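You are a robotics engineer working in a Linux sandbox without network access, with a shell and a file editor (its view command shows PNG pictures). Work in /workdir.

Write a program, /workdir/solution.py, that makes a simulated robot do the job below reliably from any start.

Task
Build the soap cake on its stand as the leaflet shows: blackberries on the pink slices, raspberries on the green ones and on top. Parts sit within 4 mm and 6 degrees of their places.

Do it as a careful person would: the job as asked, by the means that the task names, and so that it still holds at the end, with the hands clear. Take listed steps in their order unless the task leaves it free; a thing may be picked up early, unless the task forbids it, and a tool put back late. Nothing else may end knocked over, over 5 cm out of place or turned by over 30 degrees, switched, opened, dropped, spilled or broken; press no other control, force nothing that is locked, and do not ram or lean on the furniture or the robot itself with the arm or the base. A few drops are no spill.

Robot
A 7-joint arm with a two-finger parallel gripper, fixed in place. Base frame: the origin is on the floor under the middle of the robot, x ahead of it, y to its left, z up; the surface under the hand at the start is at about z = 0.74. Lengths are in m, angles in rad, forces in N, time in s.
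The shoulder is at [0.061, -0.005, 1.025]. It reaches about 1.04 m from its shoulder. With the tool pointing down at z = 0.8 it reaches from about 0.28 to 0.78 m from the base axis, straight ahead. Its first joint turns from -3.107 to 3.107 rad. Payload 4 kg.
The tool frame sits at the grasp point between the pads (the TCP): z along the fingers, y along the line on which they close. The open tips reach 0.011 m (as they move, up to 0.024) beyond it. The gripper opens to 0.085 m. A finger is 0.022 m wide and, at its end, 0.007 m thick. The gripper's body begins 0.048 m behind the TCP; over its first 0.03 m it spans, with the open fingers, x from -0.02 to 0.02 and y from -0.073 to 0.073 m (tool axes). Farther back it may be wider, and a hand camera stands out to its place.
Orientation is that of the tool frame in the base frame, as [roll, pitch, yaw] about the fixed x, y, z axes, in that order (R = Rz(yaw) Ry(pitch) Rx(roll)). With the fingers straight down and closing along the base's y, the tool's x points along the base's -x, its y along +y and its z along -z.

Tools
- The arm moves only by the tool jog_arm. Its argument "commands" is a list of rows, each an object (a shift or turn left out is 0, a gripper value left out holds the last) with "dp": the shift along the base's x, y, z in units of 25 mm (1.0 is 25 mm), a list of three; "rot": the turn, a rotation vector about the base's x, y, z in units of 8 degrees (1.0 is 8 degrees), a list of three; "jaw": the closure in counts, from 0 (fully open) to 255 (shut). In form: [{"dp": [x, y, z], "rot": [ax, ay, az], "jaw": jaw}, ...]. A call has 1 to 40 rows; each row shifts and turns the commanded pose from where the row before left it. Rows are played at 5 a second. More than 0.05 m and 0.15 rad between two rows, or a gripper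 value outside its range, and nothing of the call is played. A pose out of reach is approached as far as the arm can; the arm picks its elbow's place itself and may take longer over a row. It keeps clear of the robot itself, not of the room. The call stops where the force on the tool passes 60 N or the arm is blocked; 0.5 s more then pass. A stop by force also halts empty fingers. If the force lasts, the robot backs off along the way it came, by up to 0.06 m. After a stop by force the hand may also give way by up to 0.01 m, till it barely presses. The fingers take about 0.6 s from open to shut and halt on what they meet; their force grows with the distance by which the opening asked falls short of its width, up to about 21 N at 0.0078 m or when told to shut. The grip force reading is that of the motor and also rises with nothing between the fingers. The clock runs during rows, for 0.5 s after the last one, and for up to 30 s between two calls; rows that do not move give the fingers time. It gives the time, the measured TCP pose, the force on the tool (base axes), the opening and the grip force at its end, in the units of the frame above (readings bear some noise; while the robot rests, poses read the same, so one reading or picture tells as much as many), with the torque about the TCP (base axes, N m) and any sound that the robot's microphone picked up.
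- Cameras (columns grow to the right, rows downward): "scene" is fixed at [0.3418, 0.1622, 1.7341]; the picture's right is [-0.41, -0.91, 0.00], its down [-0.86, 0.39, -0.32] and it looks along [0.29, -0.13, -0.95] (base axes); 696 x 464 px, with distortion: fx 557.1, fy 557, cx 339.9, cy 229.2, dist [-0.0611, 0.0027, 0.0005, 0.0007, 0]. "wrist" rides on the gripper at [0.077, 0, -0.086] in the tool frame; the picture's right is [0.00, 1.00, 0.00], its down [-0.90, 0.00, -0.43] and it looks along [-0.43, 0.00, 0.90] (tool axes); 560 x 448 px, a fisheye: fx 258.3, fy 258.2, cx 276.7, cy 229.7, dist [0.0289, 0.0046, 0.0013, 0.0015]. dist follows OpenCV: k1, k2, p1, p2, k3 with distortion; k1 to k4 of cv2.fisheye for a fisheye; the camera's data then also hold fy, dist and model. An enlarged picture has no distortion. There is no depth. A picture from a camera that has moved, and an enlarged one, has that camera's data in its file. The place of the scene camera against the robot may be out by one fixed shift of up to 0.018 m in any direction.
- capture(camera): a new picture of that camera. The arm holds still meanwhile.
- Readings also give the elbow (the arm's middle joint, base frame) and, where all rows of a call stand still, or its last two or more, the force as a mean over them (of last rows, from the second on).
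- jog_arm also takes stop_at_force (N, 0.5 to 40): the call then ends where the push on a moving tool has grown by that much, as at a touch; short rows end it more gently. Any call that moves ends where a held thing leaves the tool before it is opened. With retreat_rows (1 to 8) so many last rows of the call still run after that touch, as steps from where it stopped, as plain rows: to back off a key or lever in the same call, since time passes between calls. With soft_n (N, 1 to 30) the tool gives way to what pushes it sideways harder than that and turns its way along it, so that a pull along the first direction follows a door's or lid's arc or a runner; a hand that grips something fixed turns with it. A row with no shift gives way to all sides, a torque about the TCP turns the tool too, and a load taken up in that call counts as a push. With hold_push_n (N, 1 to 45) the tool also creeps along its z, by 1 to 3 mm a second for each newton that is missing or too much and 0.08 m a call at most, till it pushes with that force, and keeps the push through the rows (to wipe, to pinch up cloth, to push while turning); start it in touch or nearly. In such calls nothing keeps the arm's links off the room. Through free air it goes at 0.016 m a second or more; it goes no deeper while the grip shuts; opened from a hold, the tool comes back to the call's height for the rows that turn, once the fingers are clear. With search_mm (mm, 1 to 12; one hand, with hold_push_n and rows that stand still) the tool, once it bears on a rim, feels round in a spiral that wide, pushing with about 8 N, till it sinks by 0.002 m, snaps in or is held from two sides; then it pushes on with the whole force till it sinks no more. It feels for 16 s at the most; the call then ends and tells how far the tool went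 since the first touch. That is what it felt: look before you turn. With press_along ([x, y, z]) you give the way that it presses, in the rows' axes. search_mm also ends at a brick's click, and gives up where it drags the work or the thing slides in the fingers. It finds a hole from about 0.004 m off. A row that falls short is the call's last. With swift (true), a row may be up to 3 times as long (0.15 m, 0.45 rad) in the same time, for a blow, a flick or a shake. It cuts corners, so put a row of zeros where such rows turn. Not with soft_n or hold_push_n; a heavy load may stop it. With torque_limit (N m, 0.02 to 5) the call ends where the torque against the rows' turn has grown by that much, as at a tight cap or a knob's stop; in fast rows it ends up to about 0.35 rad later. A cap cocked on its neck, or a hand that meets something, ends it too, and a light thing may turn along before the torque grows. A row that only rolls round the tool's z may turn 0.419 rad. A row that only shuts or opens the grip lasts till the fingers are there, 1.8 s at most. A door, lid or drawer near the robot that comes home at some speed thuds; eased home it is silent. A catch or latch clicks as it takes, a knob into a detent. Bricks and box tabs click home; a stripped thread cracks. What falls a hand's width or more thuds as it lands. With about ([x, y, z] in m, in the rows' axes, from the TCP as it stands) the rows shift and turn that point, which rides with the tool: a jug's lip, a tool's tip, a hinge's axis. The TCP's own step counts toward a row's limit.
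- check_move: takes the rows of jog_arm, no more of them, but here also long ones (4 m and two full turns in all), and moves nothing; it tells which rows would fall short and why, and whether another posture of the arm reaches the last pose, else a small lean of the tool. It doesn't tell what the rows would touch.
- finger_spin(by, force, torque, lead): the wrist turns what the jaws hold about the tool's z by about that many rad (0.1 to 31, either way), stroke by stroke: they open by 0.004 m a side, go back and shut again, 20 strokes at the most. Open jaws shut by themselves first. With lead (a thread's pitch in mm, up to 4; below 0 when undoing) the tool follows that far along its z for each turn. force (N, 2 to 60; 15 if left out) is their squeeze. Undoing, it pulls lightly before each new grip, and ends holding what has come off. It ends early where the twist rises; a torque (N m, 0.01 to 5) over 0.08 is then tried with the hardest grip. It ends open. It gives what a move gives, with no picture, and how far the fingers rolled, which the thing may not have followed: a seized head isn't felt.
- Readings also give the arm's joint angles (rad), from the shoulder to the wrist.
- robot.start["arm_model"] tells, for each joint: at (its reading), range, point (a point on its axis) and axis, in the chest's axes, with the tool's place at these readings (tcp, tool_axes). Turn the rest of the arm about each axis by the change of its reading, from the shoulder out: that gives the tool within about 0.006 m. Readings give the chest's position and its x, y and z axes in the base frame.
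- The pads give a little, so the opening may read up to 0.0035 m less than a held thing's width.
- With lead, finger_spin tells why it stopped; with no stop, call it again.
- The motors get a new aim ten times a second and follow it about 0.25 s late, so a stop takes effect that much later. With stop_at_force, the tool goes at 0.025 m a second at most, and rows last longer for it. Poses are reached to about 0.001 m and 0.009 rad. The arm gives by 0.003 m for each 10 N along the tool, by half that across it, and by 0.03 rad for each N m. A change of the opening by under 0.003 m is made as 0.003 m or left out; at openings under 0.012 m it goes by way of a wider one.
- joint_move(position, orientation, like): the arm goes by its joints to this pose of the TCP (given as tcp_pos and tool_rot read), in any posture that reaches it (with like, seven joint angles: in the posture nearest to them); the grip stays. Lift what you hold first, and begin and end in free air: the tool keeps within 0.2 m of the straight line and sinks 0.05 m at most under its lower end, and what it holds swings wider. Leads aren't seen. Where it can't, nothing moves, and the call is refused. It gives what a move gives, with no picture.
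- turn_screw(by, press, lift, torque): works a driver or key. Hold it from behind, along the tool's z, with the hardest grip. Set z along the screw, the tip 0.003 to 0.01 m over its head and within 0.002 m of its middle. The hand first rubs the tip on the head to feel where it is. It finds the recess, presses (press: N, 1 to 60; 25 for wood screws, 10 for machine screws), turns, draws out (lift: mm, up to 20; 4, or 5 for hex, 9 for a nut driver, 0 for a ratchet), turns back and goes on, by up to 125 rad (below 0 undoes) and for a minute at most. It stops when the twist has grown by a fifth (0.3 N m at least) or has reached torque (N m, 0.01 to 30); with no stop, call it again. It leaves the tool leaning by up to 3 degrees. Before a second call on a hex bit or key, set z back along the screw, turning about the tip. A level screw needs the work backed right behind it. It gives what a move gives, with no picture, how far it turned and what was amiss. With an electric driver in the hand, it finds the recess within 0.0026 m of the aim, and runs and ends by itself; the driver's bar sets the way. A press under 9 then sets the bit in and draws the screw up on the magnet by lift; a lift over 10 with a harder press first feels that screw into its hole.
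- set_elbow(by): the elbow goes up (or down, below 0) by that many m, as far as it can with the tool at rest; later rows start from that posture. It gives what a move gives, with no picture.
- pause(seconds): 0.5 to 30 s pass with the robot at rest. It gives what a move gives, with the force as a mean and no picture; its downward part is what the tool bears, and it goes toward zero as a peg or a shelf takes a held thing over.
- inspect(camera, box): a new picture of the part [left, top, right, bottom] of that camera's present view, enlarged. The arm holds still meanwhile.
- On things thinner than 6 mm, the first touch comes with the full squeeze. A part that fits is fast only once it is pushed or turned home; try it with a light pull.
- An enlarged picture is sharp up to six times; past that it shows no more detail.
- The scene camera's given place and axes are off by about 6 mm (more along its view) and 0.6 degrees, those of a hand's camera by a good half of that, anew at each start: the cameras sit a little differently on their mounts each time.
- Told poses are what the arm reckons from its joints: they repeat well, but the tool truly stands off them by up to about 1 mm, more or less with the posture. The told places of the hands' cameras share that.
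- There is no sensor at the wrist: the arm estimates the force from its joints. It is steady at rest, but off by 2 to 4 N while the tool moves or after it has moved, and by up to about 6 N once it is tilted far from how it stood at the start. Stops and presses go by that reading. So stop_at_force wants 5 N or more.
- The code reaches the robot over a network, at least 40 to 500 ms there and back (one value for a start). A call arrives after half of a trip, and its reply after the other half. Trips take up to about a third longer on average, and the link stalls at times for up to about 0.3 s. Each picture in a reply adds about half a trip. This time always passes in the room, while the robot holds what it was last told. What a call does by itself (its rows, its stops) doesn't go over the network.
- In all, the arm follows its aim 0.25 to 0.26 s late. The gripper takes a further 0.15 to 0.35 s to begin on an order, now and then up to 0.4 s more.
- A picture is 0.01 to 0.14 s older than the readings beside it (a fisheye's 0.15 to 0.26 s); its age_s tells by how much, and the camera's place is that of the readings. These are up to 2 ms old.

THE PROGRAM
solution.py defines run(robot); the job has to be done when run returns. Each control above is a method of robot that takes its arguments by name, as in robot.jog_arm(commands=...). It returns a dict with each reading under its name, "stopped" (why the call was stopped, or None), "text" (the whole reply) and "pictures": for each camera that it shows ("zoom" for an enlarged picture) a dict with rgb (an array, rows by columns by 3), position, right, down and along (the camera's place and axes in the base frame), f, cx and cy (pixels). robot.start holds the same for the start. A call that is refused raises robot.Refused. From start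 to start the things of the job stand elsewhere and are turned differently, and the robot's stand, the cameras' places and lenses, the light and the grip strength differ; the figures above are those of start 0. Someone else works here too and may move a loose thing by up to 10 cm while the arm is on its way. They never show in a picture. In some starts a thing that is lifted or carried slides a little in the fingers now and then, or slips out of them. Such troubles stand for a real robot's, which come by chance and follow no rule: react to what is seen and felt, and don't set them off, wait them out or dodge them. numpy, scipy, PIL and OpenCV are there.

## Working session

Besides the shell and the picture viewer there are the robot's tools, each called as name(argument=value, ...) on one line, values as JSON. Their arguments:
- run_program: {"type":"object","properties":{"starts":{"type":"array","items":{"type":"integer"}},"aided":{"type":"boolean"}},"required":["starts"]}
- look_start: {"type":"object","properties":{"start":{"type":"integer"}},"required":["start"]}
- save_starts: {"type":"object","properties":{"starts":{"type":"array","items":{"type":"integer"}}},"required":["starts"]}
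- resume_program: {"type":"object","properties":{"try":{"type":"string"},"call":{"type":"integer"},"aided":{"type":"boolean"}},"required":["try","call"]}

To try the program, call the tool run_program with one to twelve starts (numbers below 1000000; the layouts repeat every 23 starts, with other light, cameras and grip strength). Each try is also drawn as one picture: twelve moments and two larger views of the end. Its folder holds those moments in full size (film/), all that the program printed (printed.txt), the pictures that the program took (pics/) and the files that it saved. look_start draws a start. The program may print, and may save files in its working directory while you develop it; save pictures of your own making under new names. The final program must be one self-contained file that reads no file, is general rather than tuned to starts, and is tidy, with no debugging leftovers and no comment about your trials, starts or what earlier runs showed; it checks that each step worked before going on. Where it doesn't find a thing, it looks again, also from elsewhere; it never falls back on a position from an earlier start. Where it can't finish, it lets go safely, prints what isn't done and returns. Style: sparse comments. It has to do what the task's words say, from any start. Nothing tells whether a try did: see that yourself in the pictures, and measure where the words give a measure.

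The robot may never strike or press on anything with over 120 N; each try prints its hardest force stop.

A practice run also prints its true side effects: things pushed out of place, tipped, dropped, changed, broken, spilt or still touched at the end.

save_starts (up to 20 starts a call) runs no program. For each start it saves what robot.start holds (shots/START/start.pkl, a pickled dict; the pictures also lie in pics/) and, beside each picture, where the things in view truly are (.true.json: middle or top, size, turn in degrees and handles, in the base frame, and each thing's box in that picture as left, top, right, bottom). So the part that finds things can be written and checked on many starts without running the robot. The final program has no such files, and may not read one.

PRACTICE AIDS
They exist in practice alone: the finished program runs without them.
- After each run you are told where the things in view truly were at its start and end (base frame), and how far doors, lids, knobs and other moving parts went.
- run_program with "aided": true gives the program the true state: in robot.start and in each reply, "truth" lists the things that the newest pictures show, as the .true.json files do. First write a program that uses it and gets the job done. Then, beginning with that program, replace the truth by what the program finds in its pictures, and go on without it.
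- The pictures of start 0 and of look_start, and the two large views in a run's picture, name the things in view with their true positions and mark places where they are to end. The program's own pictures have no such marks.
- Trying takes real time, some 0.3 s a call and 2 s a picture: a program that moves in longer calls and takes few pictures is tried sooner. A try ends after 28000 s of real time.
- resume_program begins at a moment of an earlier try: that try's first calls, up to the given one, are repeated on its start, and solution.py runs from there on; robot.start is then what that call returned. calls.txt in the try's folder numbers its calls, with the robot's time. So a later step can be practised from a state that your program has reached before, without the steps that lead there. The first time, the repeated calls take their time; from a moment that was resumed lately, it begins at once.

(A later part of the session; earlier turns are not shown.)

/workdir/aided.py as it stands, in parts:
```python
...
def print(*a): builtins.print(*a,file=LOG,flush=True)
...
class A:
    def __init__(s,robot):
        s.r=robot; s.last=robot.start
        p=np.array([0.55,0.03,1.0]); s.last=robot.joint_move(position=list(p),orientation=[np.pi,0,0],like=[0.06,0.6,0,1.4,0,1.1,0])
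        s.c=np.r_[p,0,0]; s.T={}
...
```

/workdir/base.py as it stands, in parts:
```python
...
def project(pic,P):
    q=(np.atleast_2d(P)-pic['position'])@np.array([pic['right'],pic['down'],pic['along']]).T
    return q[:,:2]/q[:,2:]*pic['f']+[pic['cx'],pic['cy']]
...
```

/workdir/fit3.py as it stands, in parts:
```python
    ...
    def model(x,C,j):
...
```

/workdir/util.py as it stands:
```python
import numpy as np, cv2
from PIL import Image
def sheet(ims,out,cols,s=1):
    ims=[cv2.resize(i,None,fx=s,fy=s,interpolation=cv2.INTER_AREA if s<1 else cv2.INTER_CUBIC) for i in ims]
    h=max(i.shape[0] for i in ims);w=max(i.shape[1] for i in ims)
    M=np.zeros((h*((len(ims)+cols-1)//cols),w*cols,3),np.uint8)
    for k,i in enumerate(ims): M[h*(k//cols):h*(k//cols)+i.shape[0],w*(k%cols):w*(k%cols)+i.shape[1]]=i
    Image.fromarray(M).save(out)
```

View /workdir/runs/009_start4/film.png

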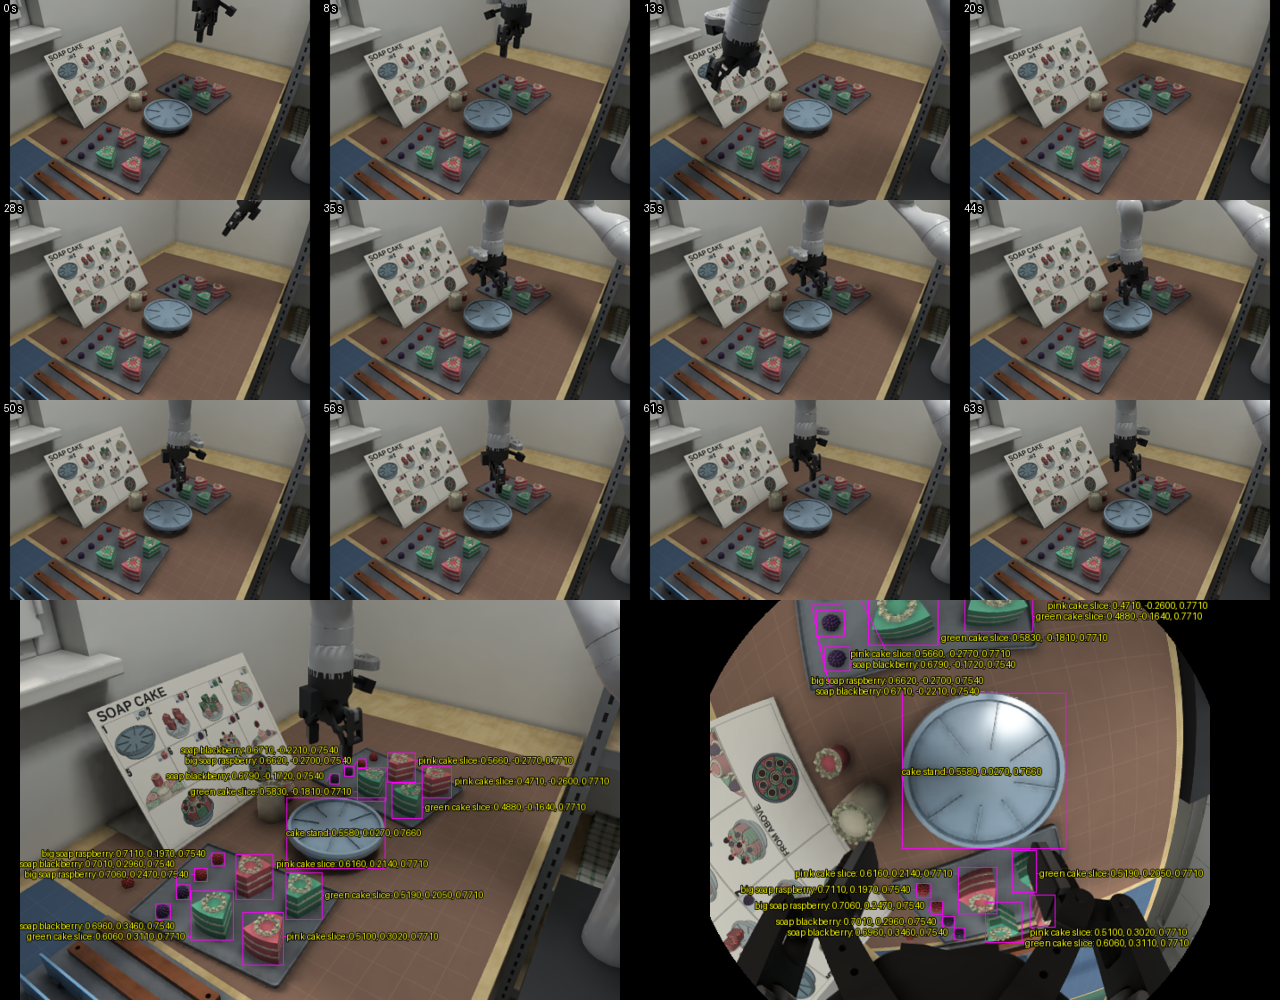

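```bash
cd /workdir && cat > col.py <<'E'
import pickle, numpy as np, cv2
from util import *
from base import project
np.set_printoptions(suppress=True,linewidth=200,precision=2)
for s in range(12):
    D=pickle.load(open(f'runs/009_start{s}/log.pkl','rb')); L=[l for l in D['log'] if l['tag']=='survey']
    T={tuple(t['centre']):t for t in D['truth']}.values()
    out={}
    for l in L:
        p=l['pic']; im=cv2.GaussianBlur(p['rgb'].astype(np.float32),(0,0),1)
        def add(k,P):
            for u in project(p,P):
                if 60<u[0]<500 and 10<u[1]<360: out.setdefault(k,[]).append(im[int(round(u[1])),int(round(u[0]))])
        A=np.linspace(0,6.28,12); U=np.c_[np.cos(A),np.sin(A),0*A]
        for t in T:
            c=np.array(t['centre']); n=t['name']
            if 'slice' in n:
                c[2]=0.791; add(n[:4],c+U*0.004); add('cream',c+U*0.016+[0,0,0.005])
            elif 'stand' in n: c[2]=0.786; add('stand',c+U*0.02); add('mat',c+[-0.16,0,-0.046]+U*0.03)
            else: add(n[-9:-5],c+U*0.004); add('tray',c+[-0.03,0,-0.01])
    f=lambda v:(lambda l:np.c_[l[:,0]-l[:,1],l[:,2]-l[:,1],l.mean(1)])(np.log(np.array(v)+2))
    m=np.median(f(out['mat']),0)
    print(s,'mat',m,' '.join(f"{k} {np.median(f(out[k]),0)-m}" for k in ['pink','gree','cream','rasp','lack','tray','stand']))
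E
python3 col.py
```

```text
Traceback (most recent call last):
  File "/workdir/col.py", line 22, in <module>
    m=np.median(f(out['mat']),0)
                  ~~~^^^^^^^
KeyError: 'mat'
```

```bash
cd /workdir && sed -i 's/10<u\[1\]<360/10<u[1]<(480 if k=="mat" and 200<u[0]<360 else 360)/; s/c+\[-0.16,0,-0.046\]+U\*0.03/c+[-0.13,0,-0.046]+U*0.025/' col.py && python3 col.py
```

```text
0 mat [ 0.21 -0.16  4.58] pink [0.39 0.22 0.23] gree [-0.78 -0.05  0.19] cream [-0.21 -0.01  0.38] rasp [ 0.74  0.12 -0.49] lack [ 0.09  0.67 -0.62] tray [-0.28  0.19  0.1 ] stand [-0.36  0.24  0.56]
1 mat [ 0.23 -0.18  4.65] pink [0.36 0.23 0.33] gree [-0.75 -0.03  0.17] cream [-0.24  0.    0.33] rasp [ 0.69  0.13 -0.46] lack [ 0.07  0.66 -0.68] tray [-0.28  0.2   0.12] stand [-0.36  0.25  0.58]
2 mat [ 0.22 -0.08  4.44] pink [0.39 0.23 0.12] gree [-0.78 -0.04  0.14] cream [-0.23 -0.02  0.2 ] rasp [ 0.82  0.15 -0.73] lack [ 0.14  0.76 -0.93] tray [-0.28  0.2   0.08] stand [-0.37  0.24  0.53]
3 mat [ 0.23 -0.12  4.16] pink [0.34 0.23 0.58] gree [-0.81 -0.04  0.54] cream [-0.27 -0.02  0.67] rasp [ 0.71  0.14 -0.19] lack [ 0.07  0.66 -0.44] tray [-0.3   0.21  0.41] stand [-0.37  0.25  0.86]
4 mat [ 0.2  -0.13  4.5 ] pink [0.38 0.22 0.3 ] gree [-0.78 -0.04  0.36] cream [-0.22 -0.01  0.41] rasp [ 0.74  0.14 -0.44] lack [ 0.1   0.68 -0.61] tray [-0.28  0.19  0.24] stand [-0.37  0.25  0.56]
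5 mat [ 0.27 -0.21  4.49] pink [0.36 0.21 0.39] gree [-0.78 -0.05  0.42] cream [-0.24 -0.01  0.5 ] rasp [ 0.72  0.16 -0.39] lack [ 0.1   0.68 -0.63] tray [-0.27  0.19  0.18] stand [-0.35  0.25  0.67]
6 mat [ 0.23 -0.19  4.33] pink [0.35 0.24 0.25] gree [-0.79 -0.02  0.25] cream [-0.25  0.03  0.43] rasp [ 0.68  0.17 -0.46] lack [ 0.04  0.66 -0.58] tray [-0.29  0.21  0.14] stand [-0.38  0.26  0.56]
7 mat [ 0.21 -0.16  4.59] pink [0.35 0.22 0.34] gree [-0.76 -0.03  0.18] cream [-0.2  -0.02  0.36] rasp [ 0.75  0.13 -0.55] lack [ 0.11  0.7  -0.71] tray [-0.28  0.2   0.17] stand [-0.36  0.24  0.57]
8 mat [ 0.27 -0.14  4.85] pink [0.35 0.21 0.12] gree [-0.72 -0.03  0.11] cream [-0.24 -0.    0.15] rasp [ 0.7   0.14 -0.68] lack [ 0.08  0.66 -0.77] tray [-0.28  0.19  0.05] stand [-0.36  0.24  0.45]
9 mat [ 0.29 -0.18  4.55] pink [0.38 0.23 0.14] gree [-0.78 -0.03  0.15] cream [-0.22  0.01  0.23] rasp [ 0.79  0.13 -0.59] lack [ 0.12  0.72 -0.67] tray [-0.28  0.21  0.12] stand [-0.37  0.26  0.54]
10 mat [ 0.27 -0.15  4.65] pink [0.35 0.21 0.32] gree [-0.76 -0.03  0.32] cream [-0.25 -0.01  0.42] rasp [ 0.68  0.14 -0.41] lack [ 0.07  0.65 -0.56] tray [-0.28  0.19  0.26] stand [-0.37  0.24  0.56]
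11 mat [ 0.24 -0.19  4.8 ] pink [0.37 0.22 0.2 ] gree [-0.74 -0.03  0.18] cream [-0.22  0.01  0.31] rasp [ 0.74  0.13 -0.56] lack [ 0.1   0.68 -0.7 ] tray [-0.28  0.2   0.12] stand [-0.36  0.25  0.49]
```

```bash
cd /workdir && cat > col2.py <<'E'
import pickle, numpy as np, cv2
from util import *
def ab(rgb,m):
    l=np.log(cv2.GaussianBlur(rgb.astype(np.float32),(0,0),1)+2); return np.dstack([l[...,0]-l[...,1]-m[0],l[...,2]-l[...,1]-m[1]]),l.mean(2)
def hist(ims,m):
    H=np.zeros((300,500))
    for i in ims:
        c,l=ab(i,m); ok=l>3.3
        H+=np.histogram2d(c[...,1][ok],c[...,0][ok],bins=(300,500),range=((-0.5,1.0),(-1.25,1.25)))[0]
    H=np.log1p(H); H=cv2.applyColorMap((255*H/H.max()).astype(np.uint8)[::-1].copy(),cv2.COLORMAP_INFERNO)[...,::-1].copy()
    for a in np.arange(-1,1.01,0.25): cv2.line(H,(int((a+1.25)*200),0),(int((a+1.25)*200),300),(70,70,70) if a else (0,200,0))
    for b in np.arange(-.25,1.01,0.25): cv2.line(H,(0,int((1-b)*200)),(500,int((1-b)*200)),(70,70,70) if b else (0,200,0))
    return H
L=pickle.load(open('runs/004_start0/log.pkl','rb'))+pickle.load(open('runs/005_start0/log.pkl','rb'))
g=lambda *t:[l['pic']['rgb'] for l in L if l['tag'] in t]
S=lambda s:[l['pic']['rgb'] for l in pickle.load(open(f'runs/009_start{s}/log.pkl','rb'))['log'] if l['tag']=='survey']
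m=(0.21,-0.16)
sheet([hist(g('slice'),m),hist(g('core','tier'),m),hist(g('berry'),m),hist(S(0),m),hist(S(2),(0.22,-0.08)),hist(S(8),(0.27,-0.14))],'tmp/a.png',3,1)
E
python3 col2.py
```

```text
(no output)
```

View /workdir/tmp/a.png

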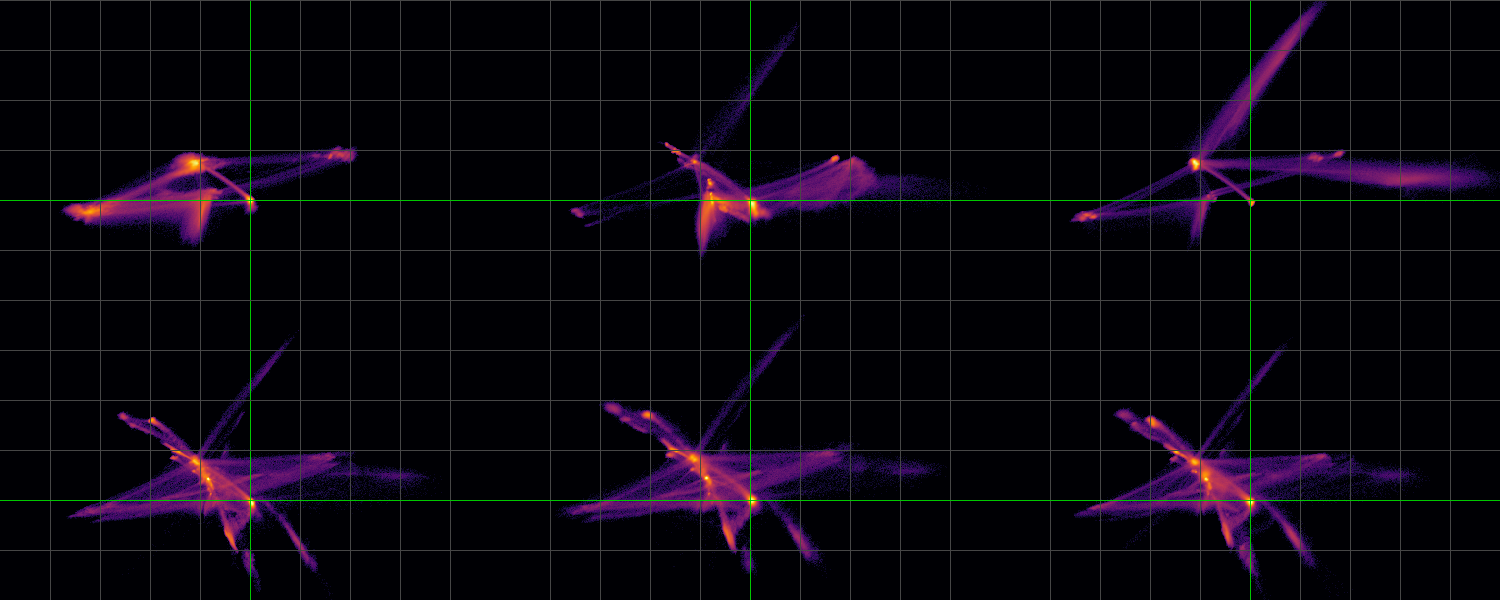

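```bash
cd /workdir && python3 - <<'E'
import pickle, numpy as np, cv2
from scipy.optimize import least_squares
from util import *
from base import project
p=pickle.load(open('shots/4/start.pkl','rb'))['pictures']['scene']
K=np.array([[p['f'],0,p['cx']],[0,p['f'],p['cy']],[0,0,1]])
uv=cv2.undistortPoints(np.array([[[174,295],[318,191],[79,128],[254,62]]],float),K,p['dist'],P=K)[:,0] if False else cv2.undistortPoints(np.array([[174,295],[318,191],[79,128],[254,62]],float)[:,None],K,p['dist'],P=K)[:,0]
def pts(x):
    a,b=np.r_[x[:2],0.74],np.r_[x[2:4],0.74]; t=(a-b)/np.linalg.norm(a-b); n=np.array([t[1],-t[0],0]); u=x[4]*(n*np.sin(x[5])+[0,0,np.cos(x[5])])
    return np.array([a,b,a+u,b+u])
r=least_squares(lambda x:(project(p,pts(x))-uv).ravel(),[0.8,0.2,0.8,-0.1,0.3,0.5]); print(r.x,r.fun.round(1),pts(r.x).round(3))
L=pickle.load(open('runs/005_start0/log.pkl','rb'))
ims=[]
for s in (0,8):
  L=pickle.load(open(f'runs/009_start{s}/log.pkl','rb'))['log']
  for l in (L[0],L[1]):
    q=l['pic']; X,Y=np.meshgrid(np.arange(0.82,0.46,-0.0007),np.arange(0.42,0.08,-0.0007),indexing='ij')
    u=project(q,np.c_[X.ravel(),Y.ravel(),0*X.ravel()+0.748]).reshape(*X.shape,2).astype(np.float32)
    im=cv2.remap(q['rgb'],u[...,0],u[...,1],cv2.INTER_CUBIC); im[::int(0.05/0.0007+.5),::4]=255; im[::4,::int(0.05/0.0007+.5)]=255; ims.append(im)
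sheet(ims[:2],'tmp/a.png',2,1.4)
E
```

```text
[ 0.815931    0.22600779  0.81116884 -0.18493819  0.30277086  0.540722  ] [-0.  -0.8  0.2  0.9 -0.   1.  -0.1 -1.2] [[ 0.816  0.226  0.74 ]
 [ 0.811 -0.185  0.74 ]
 [ 0.972  0.224  1.   ]
 [ 0.967 -0.187  1.   ]]
```

View /workdir/tmp/a.png

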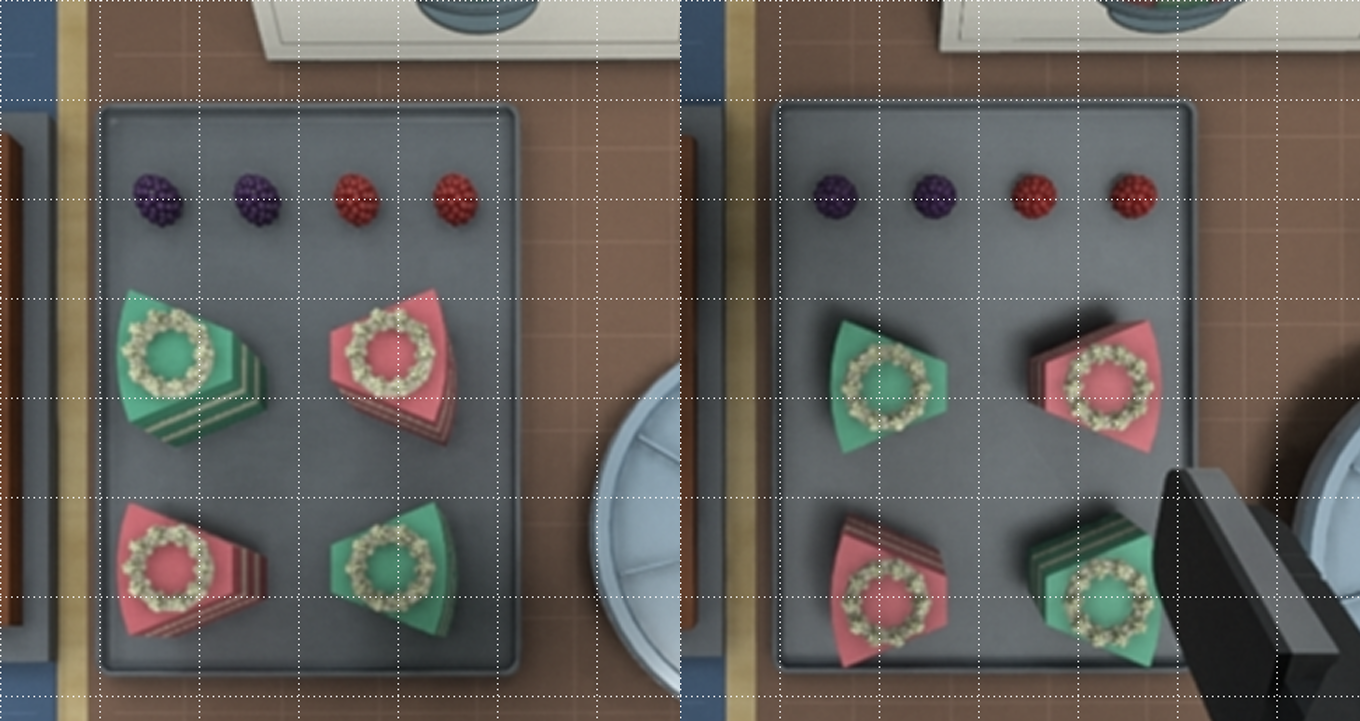

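```bash
mkdir -p /workdir/src && cd /workdir/src && cat > a_geometry.py <<'E'
"""Builds the soap cake on its stand, guided by the wrist camera.

Every part has a small 3-D model. Its colours find it in a picture and its edges
give its pose: on the table, in the fingers and at last on the cake.
"""
import itertools

import cv2
import numpy as np
from scipy.spatial import ConvexHull
from scipy.spatial.transform import Rotation

TABLE = 0.740
TRAY_FLOOR = 0.004
STAND_FLOOR = 0.046
SLICE_RADIUS = 0.056
RING_HEIGHT = 0.007
UP = np.array([0.0, 0.0, 1.0])
FLIP = np.diag([1.0, -1.0, -1.0, 1.0])


# ---------------------------------------------------------------- geometry

def wrap(angle, period=2 * np.pi):
    return (angle + period / 2) % period - period / 2


def unit(v):
    return v / (np.linalg.norm(v, axis=-1, keepdims=True) + 1e-12)


def frame(position=(0, 0, 0), yaw=0.0, pitch=0.0, roll=0.0):
    pose = np.eye(4)
    pose[:3, :3] = Rotation.from_euler("ZYX", [yaw, pitch, roll]).as_matrix()
    pose[:3, 3] = position
    return pose


def shifted(pose, by):
    pose = pose.copy()
    pose[:3, 3] += by
    return pose


def twist(step, centre=np.zeros(3)):
    """The motion that turns by step[3:] about centre and shifts by step[:3]."""
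    pose = np.eye(4)
    pose[:3, :3] = Rotation.from_rotvec(step[3:]).as_matrix()
    pose[:3, 3] = step[:3] + centre - pose[:3, :3] @ centre
    return pose


def inverse(pose):
    return np.linalg.inv(pose)


def apply(pose, points):
    return points @ pose[:3, :3].T + pose[:3, 3]


def turn_between(a, b):
    return Rotation.from_matrix(b[:3, :3] @ a[:3, :3].T).as_rotvec()


def yaw_of(pose):
    return np.arctan2(pose[1, 0], pose[0, 0])


def tilt_of(pose):
    return np.arccos(np.clip(pose[2, 2], -1, 1))


def circle(radius, z=0.0, count=36, x=0.0):
    angles = np.arange(count) * 2 * np.pi / count
    return np.c_[x + radius * np.cos(angles), radius * np.sin(angles), np.full(count, z)]


def lathe(profile, count=36, x=0.0):
    return np.vstack([circle(r, z, count, x) for r, z in profile])


def box(xs, ys, zs):
    return np.array(list(itertools.product(xs, ys, zs)), float)


def along_loop(corners, spacing):
    """Evenly spaced points on a closed polygon, with its direction at each."""
    sides = np.roll(corners, -1, axis=0) - corners
    lengths = np.linalg.norm(sides, axis=1)
    ends = np.cumsum(lengths)
    at = np.arange(spacing / 2, ends[-1], spacing)
    side = np.searchsorted(ends, at)
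    directions = unit(sides)[side]
    return corners[side] + directions * (at - ends[side] + lengths[side])[:, None], directions


class Solid:
    """A convex body."""

    def __init__(self, points):
        hull = ConvexHull(points)
        self.corners = points[hull.vertices]
        _, first = np.unique(hull.equations.round(4) + 0.0, axis=0, return_index=True)
        self.normals, self.offsets = hull.equations[first, :3], hull.equations[first, 3]
        self.middle = (points.min(0) + points.max(0)) / 2
        self.radius = np.linalg.norm(points - self.middle, axis=1).max()

    def distance(self, points):
        return (points @ self.normals.T + self.offsets).max(-1)

    def exit(self, points, directions, margin=0.0):
        """How far each ray runs till it leaves the body; 0 where it misses."""
        gap = margin - points @ self.normals.T - self.offsets
        rate = directions @ self.normals.T + 1e-12
        enter = np.where(rate < 0, gap / rate, -np.inf).max(-1)
        leave = np.where(rate > 0, gap / rate, np.inf).min(-1)
        return np.where(enter < leave, np.maximum(leave, 0), 0)


# ---------------------------------------------------------------- the parts

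MAT, TRAY, STEEL, PAPER, CREAM, PINK, GREEN, RED, PURPLE, OTHER, HIDDEN = range(11)

# Hues are (log R/G, log B/G) less those of the mat.
HUES = {
    MAT: [(0, 0), (0.08, -0.05), (0.06, 0.06)],
    TRAY: [(-0.28, 0.19)],
    STEEL: [(-0.365, 0.245)],
    PAPER: [(-0.21, 0.11)],
    CREAM: [(-0.21, 0.02), (-0.26, -0.12), (-0.15, -0.02), (-0.33, -0.02)],
    PINK: [(0.33, 0.21), (0.48, 0.2)],
    GREEN: [(-0.75, -0.03)],
    RED: [(0.72, 0.12), (1.0, 0.1)],
    PURPLE: [(0.0, 0.56), (0.2, 0.85)],
    OTHER: [(-0.52, 0.42), (-0.1, -0.22), (0.28, -0.28)],
}
PUREST = {STEEL: (-0.42, 0.28), CREAM: (-0.26, -0.03), PINK: (0.65, 0.2),
          GREEN: (-0.95, -0.05), RED: (1.1, 0.1), PURPLE: (0.3, 1.0)}


class Kind:
    """The model of a part, with its origin in the middle of its foot and z up."""

    def __init__(self, name, colour, body, width=0.0, grip_height=0.0, seat=0.0):
        self.name, self.colour = name, colour
        self.width, self.grip_height, self.seat = width, grip_height, seat
        self.body = self.solid = Solid(body)
        self.height = body[:, 2].max()
        self.ring = None
        self.round = True
        self.rests = [np.eye(4)]
        self.spots = np.zeros((0, 8))   # point, normal, colour, area
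        self.lines = np.zeros((0, 9))   # point, direction away from the colour, normal

    def add_spots(self, points, normals, colour, area):
        rest = np.broadcast_to(normals, points.shape), np.tile([colour, area], (len(points), 1))
        self.spots = np.vstack([self.spots, np.hstack([points, *rest])])

    def add_line(self, points, away, normals):
        rest = np.broadcast_to(away, points.shape), np.broadcast_to(normals, points.shape)
        self.lines = np.vstack([self.lines, np.hstack([points, *rest])])

    def add_faces(self, outline, levels, ring_x, ring_inner):
        """Colours of a prism with a ring of piped cream on its top."""
        pitch = np.ptp(outline[:, 0]) / 11
        rim, directions = along_loop(outline, 1.5 * pitch)
        for z in levels:
            self.add_spots(rim + z * UP, np.cross(directions, UP), self.colour, 3)
        steps = np.arange(-7, 8) * pitch
        grid = box(steps, steps, [0])
        grid = grid[self.body.distance(grid + self.height / 2 * UP) < -0.002]
        radius = np.hypot(grid[:, 0] - ring_x, grid[:, 1])
        bare = (radius < ring_inner - 0.002) | (radius > ring_inner + 0.009)
        self.add_spots(grid[::2], -UP, self.colour, 2)
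        self.add_spots(grid[bare] + self.height * UP, UP, self.colour, 1.5)

        top, out = self.height, circle(1, count=18)
        self.add_spots(circle(ring_inner + 0.0037, top + 0.005, 18, ring_x), UP, CREAM, 2.5)
        self.add_spots(circle(ring_inner + 0.005, top + 0.004, 18, ring_x), unit(out + 0.3 * UP), CREAM, 2)
        ring = lathe([(ring_inner + 0.0078, top), (ring_inner + 0.0078, top + 0.004),
                      (ring_inner + 0.005, top + RING_HEIGHT)], 16, ring_x)
        self.ring = Solid(ring)
        self.solid = Solid(np.vstack([self.body.corners, ring]))

    def add_rest(self, down):
        """The pose in which it lies when this direction of its own points down."""
        pose = np.eye(4)
        pose[:3, :3] = Rotation.align_vectors([-UP], [down])[0].as_matrix()
        pose[:2, 3] = -apply(pose, self.body.middle)[:2]
        pose[2, 3] = -apply(pose, self.solid.corners)[:, 2].min()
        self.rests.append(pose)


def slice_kind(name, colour):
    inner, outer, gap, half, height = 0.030, 0.082, 0.0015, np.pi / 8, 0.047
    nose = inner * np.tan(half) - gap / np.cos(half)
    arc = np.linspace(-1, 1, 7) * (half - gap / outer)
    outline = np.vstack([[inner, nose, 0], [inner, -nose, 0],
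                         outer * np.c_[np.cos(arc), np.sin(arc), 0 * arc]]) - [SLICE_RADIUS, 0, 0]
    kind = Kind(name, colour, np.vstack([outline, outline + height * UP]), 0.052, 0.025, 0.0012)
    kind.round = False
    kind.add_faces(outline, (0.007, 0.023, 0.040), kind.seat, 0.012)
    rim, directions = along_loop(outline, 0.005)
    for stripe, side in itertools.product((0.0148, 0.0315), (-1, 1)):
        kind.add_line(rim + (stripe + 0.0022 * side) * UP, -side * UP, np.cross(directions, UP))
    for down in ([-np.sin(half), np.cos(half), 0], [-np.sin(half), -np.cos(half), 0], [1, 0, 0], UP):
        kind.add_rest(down)
    return kind


def drum_kind(name, colour, radius, height, ring_inner, grip_height):
    profile = [(radius - 0.0018, 0), (radius, 0.0018), (radius, height)]
    kind = Kind(name, colour, lathe(profile, 24), 2 * radius, grip_height)
    kind.add_faces(circle(radius), height * np.array([0.5, 0.7, 0.9]), 0, ring_inner)
    if colour == CREAM:
        kind.body, kind.ring = kind.solid, None
    else:
        kind.add_line(circle(radius, height), UP, circle(1))
        kind.add_line(circle(ring_inner, height + 0.0035), circle(1), UP)
    kind.add_rest([1, 0, 0])
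    kind.add_rest(UP)
    return kind


def berry_kind(name, colour):
    radius, middle = 0.0107, 0.0092
    angles = np.radians([-50, -25, 0, 22, 45, 67, 85])
    body = lathe(np.c_[radius * np.cos(angles), middle + radius * np.sin(angles)], 16)
    kind = Kind(name, colour, body, 0.0195, 0.002)
    outward = unit(body - middle * UP)
    kind.add_spots(body - 0.0015 * outward, outward, colour, 1)
    kind.solid = Solid(lathe([(radius, 0), (radius, 0.012), (0.005, 0.021)], 8))
    return kind


def stand_kind():
    kind = Kind("stand", STEEL, lathe([(0.094, 0.037), (0.094, 0.045), (0.0915, 0.052)], 60))
    kind.solid = Solid(lathe([(0.095, 0), (0.095, 0.052)], 24))
    return kind


PINK_SLICE = slice_kind("pink slice", PINK)
GREEN_SLICE = slice_kind("green slice", GREEN)
CORE = drum_kind("core", CREAM, 0.0283, 0.069, 0.020, 0.056)
TIER = drum_kind("tier", PINK, 0.0187, 0.0285, 0.0115, 0.010)
BLACKBERRY = berry_kind("blackberry", PURPLE)
RASPBERRY = berry_kind("raspberry", RED)
STAND = stand_kind()
KINDS = (PINK_SLICE, GREEN_SLICE, CORE, TIER, BLACKBERRY, RASPBERRY)
BERRIES = (BLACKBERRY, RASPBERRY)


class Part:
    def __init__(self, kind, pose):
        self.kind, self.pose = kind, pose

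    @property
    def middle(self):
        return apply(self.pose, self.kind.solid.middle)

    def distance(self, points):
        return self.kind.solid.distance(apply(inverse(self.pose), points))

    def exit(self, points, directions, margin=0.0):
        local = apply(inverse(self.pose), points)
        return self.kind.solid.exit(local, directions @ self.pose[:3, :3], margin)


# ---------------------------------------------------------------- the hand

def tip_depth(opening):
    """How far the fingertips reach beyond the TCP."""
    return np.sqrt(0.05715 ** 2 - (opening / 2 - 0.0051) ** 2) - 0.0325


def finger_pieces(opening):
    """Corner points of the convex pieces of both fingers and the palm, in tool axes."""
    y, z = opening / 2, tip_depth(opening)
    tip = box((-0.011, 0.011), (y, y + 0.007), [z])
    pad = box((-0.011, 0.011), (y, y + 0.012), [z - 0.032])
    joint = box((-0.014, 0.014), (y + 0.002, y + 0.031), [z - 0.047])
    link = box((-0.020, 0.020), (y + 0.010, y + 0.031), [z - 0.043])
    root = box((-0.020, 0.020), (0.006, max(0.045, y + 0.031)), [-0.070])
    pieces = [np.vstack(pair) for pair in ((tip, pad), (pad, joint), (link, root))]
    pieces += [piece * [1, -1, 1] for piece in pieces]
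    return pieces + [box((-0.020, 0.020), (-0.04, 0.04), (-0.048, -0.078))]


def hand_points(opening):
    """Points on the fingers, the body and the camera, in tool axes."""
    body = box((-0.04, 0.04), (-0.045, 0.045), (-0.075, -0.16))
    camera = box((0.04, 0.102), (-0.025, 0.025), (-0.072, -0.125))
    corners = np.array(finger_pieces(opening) + [body, camera])
    a, b = np.triu_indices(8, 1)
    points = [corners, (corners[:, a] + corners[:, b]) / 2]
    return np.unique(np.concatenate(points, axis=1).reshape(-1, 3).round(4), axis=0)


E
cat > b_vision.py <<'E'
# ---------------------------------------------------------------- seeing

def colour_table():
    names = np.array([name for name, hues in HUES.items() for _ in hues], np.uint8)
    hues = np.concatenate(list(HUES.values()))
    grid = np.stack(np.mgrid[-128:128, -128:128], -1) / 100
    return names[np.linalg.norm(grid[:, :, None] - hues, axis=-1).argmin(-1)]


COLOUR_TABLE = colour_table()


def log_colours(rgb):
    """The hue and the brightness of each pixel."""
    log = np.log(cv2.GaussianBlur(rgb.astype(np.float32), (0, 0), 0.8) + 2)
    return log[..., ::2] - log[..., 1:2], log.mean(-1)


def camera_pose(picture):
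    pose = np.eye(4)
    axes = np.array([picture["right"], picture["down"], picture["along"]]).T
    pose[:3, :3] = Rotation.from_matrix(axes).as_matrix()
    pose[:3, 3] = picture["position"]
    return pose


class Camera:
    """What is known of the wrist camera: its told mount, that mount's error, its colour cast."""

    def __init__(self, picture, tool):
        self.lens = picture
        self.mount = inverse(tool) @ camera_pose(picture)
        self.error = np.eye(4)
        self.cast = np.zeros(2, np.float32)

    def window(self, tool, points):
        """A square of the fisheye picture that holds these points."""
        local = apply(inverse(tool @ self.mount), points)
        angle = np.arccos(unit(local)[:, 2:])
        pixels = unit(local[:, :2]) * angle * (1 + self.lens["dist"][0] * angle ** 2)
        pixels = pixels * self.lens["f"] + [self.lens["cx"], self.lens["cy"]]
        middle = (pixels.min(0) + pixels.max(0)) / 2
        half = np.clip(np.ptp(pixels, axis=0).max() / 2, 45, 165)
        height, width = self.lens["rgb"].shape[:2]
        middle = np.clip(middle, half + 20, [width - half - 20, height - half - 20])
        return [int(v) for v in np.r_[middle - half, middle + half]]


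class View:
    """An enlarged wrist picture, sorted into colours."""

    def __init__(self, camera, picture, opening):
        self.camera, self.told = camera, camera_pose(picture)
        self.tool = self.told @ inverse(camera.mount)
        self.f, self.centre = picture["f"], np.array([picture["cx"], picture["cy"]])
        self.hue, self.light = log_colours(picture["rgb"])
        self.hidden = np.zeros(self.light.shape, np.uint8)
        for piece in finger_pieces(opening):
            self.paint(self.hidden, apply(self.tool, piece), 1, margin=0.001)
        self.hidden[[0, -1]] = self.hidden[:, [0, -1]] = 1
        self.sort_colours()

    def sort_colours(self):
        cell = np.clip(np.rint((self.hue - self.camera.cast) * 100) + 128, 0, 255).astype(int)
        self.colours = np.where(self.hidden, HIDDEN, COLOUR_TABLE[cell[..., 0], cell[..., 1]])

    @property
    def pose(self):
        return self.told @ self.camera.error

    @property
    def eye(self):
        return self.pose[:3, 3]

    def pixels(self, points):
        local = apply(inverse(self.pose), points)
        return local[..., :2] / np.maximum(local[..., 2:], 0.005) * self.f + self.centre

    def pixel_size(self, points):
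        return np.maximum(apply(inverse(self.pose), points)[..., 2], 0.005) / self.f

    def rays(self, pixels):
        flat = (pixels - self.centre) / self.f
        return np.concatenate([flat, np.ones_like(flat[..., :1])], -1) @ self.pose[:3, :3].T

    def on_level(self, pixels, z):
        rays = self.rays(pixels)
        return self.eye + rays * (z - self.eye[2]) / np.minimum(rays[..., 2:], -0.05)

    def colours_at(self, points):
        height, width = self.colours.shape
        at = np.clip(np.rint(self.pixels(points)), 0, [width - 1, height - 1]).astype(int)
        return self.colours[at[..., 1], at[..., 0]]

    def paint(self, image, points, value, margin=0.0):
        """Fills the outline of a convex body."""
        outline = cv2.convexHull(np.clip(self.pixels(points), -9999, 9999).round().astype(np.int32))
        cv2.fillConvexPoly(image, outline, value)
        if margin:
            thickness = 2 * margin / self.pixel_size(points.mean(0))
            cv2.polylines(image, [outline], True, value, int(np.clip(thickness, 1, 200)))

    @staticmethod
    def sample(image, pixels):
        pixels = pixels.astype(np.float32)
        return cv2.remap(image, pixels[..., 0], pixels[..., 1], cv2.INTER_LINEAR,
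                         borderMode=cv2.BORDER_REPLICATE)


def screened(view, points, others):
    """Which of the points lie behind other parts."""
    toward = unit(view.eye - points)
    hidden = np.zeros(len(points), bool)
    for other in others:
        hidden |= other.exit(points, toward, 0.0005) > 0.002
    return hidden


def agreement(view, kind, poses, others=()):
    """For each pose, the share of the model that shows its colour and the share in sight."""
    spots, turns = kind.spots, poses[:, :3, :3].transpose(0, 2, 1)
    points = spots[:, :3] @ turns + poses[:, None, :3, 3]
    facing = (spots[:, 3:6] @ turns * unit(view.eye - points[:, :1])).sum(-1)
    weights = np.maximum(facing, 0) * spots[:, 7]
    colours = view.colours_at(points)
    seen = weights * (colours != HIDDEN)
    if others:
        seen *= ~screened(view, points.mean(0), others)
    total = weights.sum(1)
    matching = (seen * (colours == spots[:, 6])).sum(1)
    return (matching + 0.5 * 0.02 * total) / (seen.sum(1) + 0.02 * total), seen.sum(1) / total


def best_pose(view, kind, poses, span, step, axes=np.eye(3)[:2], others=()):
    """The best match among the poses, each shifted over a grid along two axes."""
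    steps = np.arange(-span, span + step / 2, step)
    shifts = box(steps, steps, [0])[:, :2] @ axes
    tried = np.repeat(np.array(poses), len(shifts), axis=0)
    tried[:, :3, 3] += np.tile(shifts, (len(poses), 1))
    share, seen = agreement(view, kind, tried, others)
    score = share * (0.7 + 0.3 * seen) - np.tile(np.linalg.norm(shifts, axis=1), len(poses))
    return tried[score.argmax()], score.max()


def spun(pose, centre, angles):
    return [twist(np.r_[0, 0, 0, angle * UP], centre) @ pose for angle in angles]


def model_edges(view, part, others):
    """Points on the part's visible edges, and in the picture the way out of its colour."""
    kind = part.kind
    corners = apply(part.pose, kind.body.corners)
    loop = cv2.convexHull(view.pixels(corners).astype(np.float32), returnPoints=False)[:, 0]
    points, directions = along_loop(corners[loop], kind.body.radius / 18)
    away = np.cross(directions, view.eye - points)
    away *= np.sign(((points - corners.mean(0)) * away).sum(1))[:, None]
    if kind.ring:
        eye, local = apply(inverse(part.pose), view.eye), apply(inverse(part.pose), points)
        beyond = local - 0.03 * unit(eye - local)
        clear = kind.ring.exit(beyond, unit(eye - local), 0.0012) == 0
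        points, away = points[clear], away[clear]

    lines = apply(part.pose, kind.lines[:, :3])
    line_away, normals = (kind.lines[:, k:k + 3] @ part.pose[:3, :3].T for k in (3, 6))
    toward = unit(view.eye - lines)
    across = np.cross(np.cross(line_away, normals), toward)
    across *= np.sign((across * line_away).sum(1))[:, None]
    facing = (normals * toward).sum(1) > 0.25
    points, away = np.vstack([points, lines[facing]]), unit(np.vstack([away, across[facing]]))

    keep = (view.colours_at(points) != HIDDEN) & ~screened(view, points, others)
    return points[keep], unit(away[keep] @ view.pose[:3, :2])


def find_edges(view, part, reach, others=()):
    """Model points, the normals of the sight planes through the edges found near them, and
    how many points were tried."""
    points, outward = model_edges(view, part, others)
    if not len(points):
        return points, points, 0
    pixels, sideways = view.pixels(points), outward[:, ::-1] * [1, -1]
    reach = reach / view.pixel_size(points)[:, None]
    step = np.maximum(reach / 14, 0.5)
    offsets = step * np.arange(-18, 19)
    line = pixels[:, None] + offsets[..., None] * outward[:, None]
    lanes = [line + (k * step * sideways)[:, None] for k in (-3, 0, 3)]
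    hue = np.mean([view.sample(view.hue, lane) for lane in lanes], 0) - view.camera.cast
    foreign = np.linalg.norm(hue - PUREST[part.kind.colour], axis=-1)
    if part.kind in BERRIES:
        foreign = np.maximum(foreign, 0.45)

    def rise(values):
        sums = values[:, :-2] + values[:, 1:-1] + values[:, 2:]
        return (sums[:, 4:] - sums[:, :-4]) / 3

    strength = rise(foreign)
    if part.kind.colour == CREAM:
        strength += 0.15 * abs(rise(view.sample(view.light, line)))
    covered = view.sample(view.hidden, line)
    strength[(covered[:, :-6] | covered[:, 6:]) > 0] = 0
    offsets, rows = offsets[:, 3:-3], np.arange(len(points))
    peak = (strength * np.exp(-(offsets / np.maximum(reach, 3)) ** 2))[:, 1:-1].argmax(1) + 1
    before, top, after = (strength[rows, peak + k] for k in (-1, 0, 1))
    between = np.clip((after - before) / (2 * np.maximum(2 * top - before - after, 1e-6)), -1, 1)
    found = pixels + outward * (offsets[rows, peak] + between * step[:, 0])[:, None]
    normals = unit(np.cross(view.rays(found), view.rays(found + sideways)))
    return points[top > 0.035], normals[top > 0.035], len(points)


def robust_weights(misses, pixel, reach):
    noise = np.maximum(np.maximum(0.0003, 0.6 * pixel), reach / 5)
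    return 1 / np.hypot(noise, misses) / 2


def fit(parts, views, spread, axes=np.eye(3), reaches=(0.005, 0.003, 0.002, 0.0015), others=()):
    """Moves the parts as one onto their edges and tells which share of the edges fits.

    spread is how far they may be off, along and about the axes."""
    prior = np.kron(np.eye(2), axes.T) / np.maximum(spread, 1e-6)[:, None]
    centre, total, share = parts[0].middle, np.zeros(6), 0.0
    for reach in reaches:
        found, tried = [], 0
        for view, part in itertools.product(views, parts):
            screens = [other for other in (*parts, *others) if other is not part]
            points, normals, count = find_edges(view, part, reach, screens)
            found.append(np.c_[normals, np.cross(points - centre, normals),
                               ((points - view.eye) * normals).sum(1), view.pixel_size(points)])
            tried += count
        found = np.vstack(found)
        slopes, misses, pixel = found[:, :6], found[:, 6], found[:, 7]
        step = np.zeros(6)
        for _ in range(4):
            weights = robust_weights(misses + slopes @ step, pixel, reach)
            step = np.linalg.lstsq(np.vstack([slopes * weights[:, None], prior]),
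                                   -np.r_[misses * weights, prior @ total], rcond=None)[0]
        for part in parts:
            part.pose = twist(step, centre) @ part.pose
        centre, total = centre + step[:3], total + step
        share = (abs(misses + slopes @ step) < np.maximum(0.001, 1.5 * pixel)).sum() / max(tried, 20)
    return share


def calibrate(camera, stand, views):
    """Finds the error of the camera's mount and the stand's place from views of its rim."""
    spread = np.array([0.005] * 3 + [0.01] * 3 + [0.05, 0.05, 0.0005])
    total, share = np.zeros(9), 0.0
    for reach in (0.012, 0.008, 0.005, 0.003, 0.002, 0.002):
        found, tried = [], 0
        for view in views:
            points, normals, count = find_edges(view, stand, reach)
            sight, axes = points - view.eye, view.pose[:3, :3]
            found.append(np.c_[-normals @ axes, np.cross(normals, sight) @ axes, normals,
                               (sight * normals).sum(1), view.pixel_size(points)])
            tried += count
        found = np.vstack(found)
        slopes, misses, pixel = found[:, :9], found[:, 9], found[:, 10]
        step = np.zeros(9)
        for _ in range(4):
            weights = robust_weights(misses + slopes @ step, pixel, reach) / 3
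            step = np.linalg.lstsq(np.vstack([slopes * weights[:, None], np.diag(1 / spread)]),
                                   -np.r_[misses * weights, total / spread], rcond=None)[0]
        camera.error = camera.error @ twist(step[:6])
        stand.pose = shifted(stand.pose, step[6:])
        total += step
        share = (abs(misses + slopes @ step) < 0.001).sum() / max(tried, 20)
    return share


def rib_yaw(stand, views):
    """The stand's turn, within half a slice of the base's axes, from its eight ribs."""
    angles = np.radians(np.arange(0, 360, 0.25))
    spokes = np.c_[np.cos(angles), np.sin(angles), 0 * angles]
    points = np.linspace(0.040, 0.076, 20)[:, None, None] * spokes
    points += stand.pose[:3, 3] + (STAND_FLOOR + 0.002) * UP
    contrast = 0
    for view in views:
        light = view.sample(view.light, view.pixels(points))
        ridge = abs(light - (np.roll(light, 14, 1) + np.roll(light, -14, 1)) / 2)
        contrast += np.minimum(ridge, 0.15) * (view.colours_at(points) != HIDDEN)
    folded = contrast.mean(0).reshape(8, -1).mean(0)
    folded = sum(np.roll(folded, k) * np.exp(-(k / 10) ** 2) for k in range(-25, 26))
    return wrap(angles[folded.argmax()] - np.pi / 8, np.pi / 4)


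E
cd .. && cat > dev.py <<'E'
import pickle, sys, glob, time
import numpy as np, cv2
from util import sheet
np.set_printoptions(suppress=True,linewidth=200,precision=2)
for f in sorted(glob.glob('/workdir/src/[a-y]_*.py')): exec(compile(open(f).read(),f,'exec'))
PAL=np.array([(120,80,60),(110,110,110),(130,170,210),(255,255,255),(255,240,120),(255,130,170),(0,200,100),(220,0,0),(110,0,200),(0,80,80),(0,0,0)],np.uint8)
def tool_of(l): return frame(l['tcp'],*l['rot'][::-1])
def start_camera(s):
    d=pickle.load(open(f'/workdir/shots/{s%23}/start.pkl','rb')); return Camera(d['pictures']['wrist'],frame(d['tcp_pos'],*d['tool_rot'][::-1]))
def dots(im,px,col,r=1.0,s=1):
    for u in px: cv2.circle(im,tuple(np.round(np.clip((u+.5)*s-.5,-2000,3000)*16).astype(int)),int(16*r),col,-1,cv2.LINE_AA,4)
    return im
def overlay(view,rgb,parts,others=(),s=1):
    im=cv2.resize(rgb,None,fx=s,fy=s,interpolation=cv2.INTER_CUBIC) if s!=1 else rgb.copy()
    for p in parts:
        P,o=model_edges(view,p,[q for q in (*parts,*others) if q is not p]); dots(im,view.pixels(P),(255,255,0),s=s)
    for c in cv2.findContours(view.hidden,cv2.RETR_LIST,cv2.CHAIN_APPROX_NONE)[0]: cv2.polylines(im,[(c*s).astype(np.int32)],True,(0,255,255))
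    return im
E
cat > t1.py <<'E'
from dev import *
L=pickle.load(open('runs/004_start0/log.pkl','rb'))
cam=start_camera(0); cam.cast[:]=0.21,-0.16
V=[View(cam,l['pic'],l['w']) for l in L if l['tag']=='stand']
st=Part(STAND,frame((0.555,0.03,0.74))); print(calibrate(cam,st,V),st.pose[:3,3]*1000,cam.error[:3,3]*1000,turn_between(np.eye(4),cam.error)*1000,np.degrees(rib_yaw(st,V)))
ims=[overlay(View(cam,l['pic'],l['w']),np.clip(l['pic']['rgb']*1.0,0,255).astype(np.uint8) if 0 else (255*(l['pic']['rgb']/255)**0.5).astype(np.uint8),[st]) for l in L if l['tag']=='fing'][0:10:3]
sheet(ims,'tmp/a.png',2,1.3)
for s in range(12):
    D=pickle.load(open(f'runs/009_start{s}/log.pkl','rb')); cam=start_camera(s)
    h=np.vstack([log_colours(l['pic']['rgb'])[0][::4,::4].reshape(-1,2) for l in D['log'][:5]]); m=np.array([0.24,-0.15])
    for r in (0.15,0.1,0.06,0.04): m=np.median(h[np.linalg.norm(h-m,axis=1)<r],0)
    cam.cast[:]=m
    t=[t for t in D['truth'] if t['name']=='cake stand'][0]
    V=[View(cam,l['pic'],l['w']) for l in D['log'] if l['tag']=='stand'][1:]
    st=Part(STAND,frame(np.r_[t['centre'][:2],0.74]+[0.004,-0.003,0])); t0=time.time()
    print(s,m,round(calibrate(cam,st,V),2),(st.pose[:3,3]-np.r_[t['centre'][:2],0.74])*1000,cam.error[:3,3]*1000,turn_between(np.eye(4),cam.error)*1000,np.degrees(rib_yaw(st,V)),wrap(t['yaw'],45),round(time.time()-t0,2))
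E
python3 t1.py
```

```text
0.997624703087886 [550.22  32.81 740.19] [ 0.73 -0.14 -4.64] [ 1.22 -1.21  2.71] -7.999999999999998
0 [ 0.22 -0.17] 1.0 [ 0.19 -0.49  0.13] [ 0.96 -0.39 -4.53] [-0.98 -2.11  3.48] -8.5 -8.0 0.12
1 [ 0.23 -0.19] 0.99 [1.21 1.06 0.1 ] [ 1.67 -1.35 -1.93] [ 0.01  3.72 -1.07] -1.7499999999999993 -1.0 0.12
2 [ 0.23 -0.08] 1.0 [-1.11 -0.22  0.12] [ 1.91 -1.04  7.18] [-5.75 -0.55  2.46] 0.25000000000000033 0.0 0.1
3 [ 0.22 -0.12] 0.99 [-0.53  0.79  0.17] [ 1.46 -3.31  1.71] [-0.41  0.57 -1.86] -0.7500000000000011 0.0 0.08
4 [ 0.2  -0.13] 1.0 [-1.28 -0.39  0.15] [ 1.82 -1.1  -0.48] [-3.23  4.34 -0.81] -3.749999999999999 -3.0 0.12
5 [ 0.29 -0.23] 1.0 [-0.94  0.53  0.22] [0.02 0.77 6.82] [-1.68 -1.56  3.39] 1.7499999999999993 2.0 0.07
6 [ 0.24 -0.2 ] 1.0 [0.06 0.73 0.04] [-1.07 -1.43 -7.68] [-1.48 -2.23  3.47] -0.25000000000000033 0.0 0.11
7 [ 0.22 -0.17] 0.99 [ 0.45 -0.12  0.23] [ 1.68 -3.21  3.47] [-1.47 -2.71  2.77] -5.250000000000001 -5.0 0.09
8 [ 0.27 -0.15] 1.0 [-0.18  0.88  0.04] [-0.5   0.99  3.46] [-6.15  0.93  6.82] -6.249999999999999 -6.0 0.09
9 [ 0.29 -0.18] 0.99 [ 0.73 -1.49  0.13] [-0.42 -0.35 -3.36] [-7.04 -0.05 -1.73] 2.25 3.0 0.09
10 [ 0.27 -0.15] 0.99 [-0.17 -0.32  0.15] [-1.94 -2.47  3.44] [ 1.54  1.02 -4.62] -3.2499999999999982 -2.0 0.1
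11 [ 0.25 -0.19] 1.0 [ 0.48 -0.27  0.04] [0.4  0.62 1.2 ] [-3.77  1.64 -1.4 ] -7.500000000000001 -7.0 0.11
```

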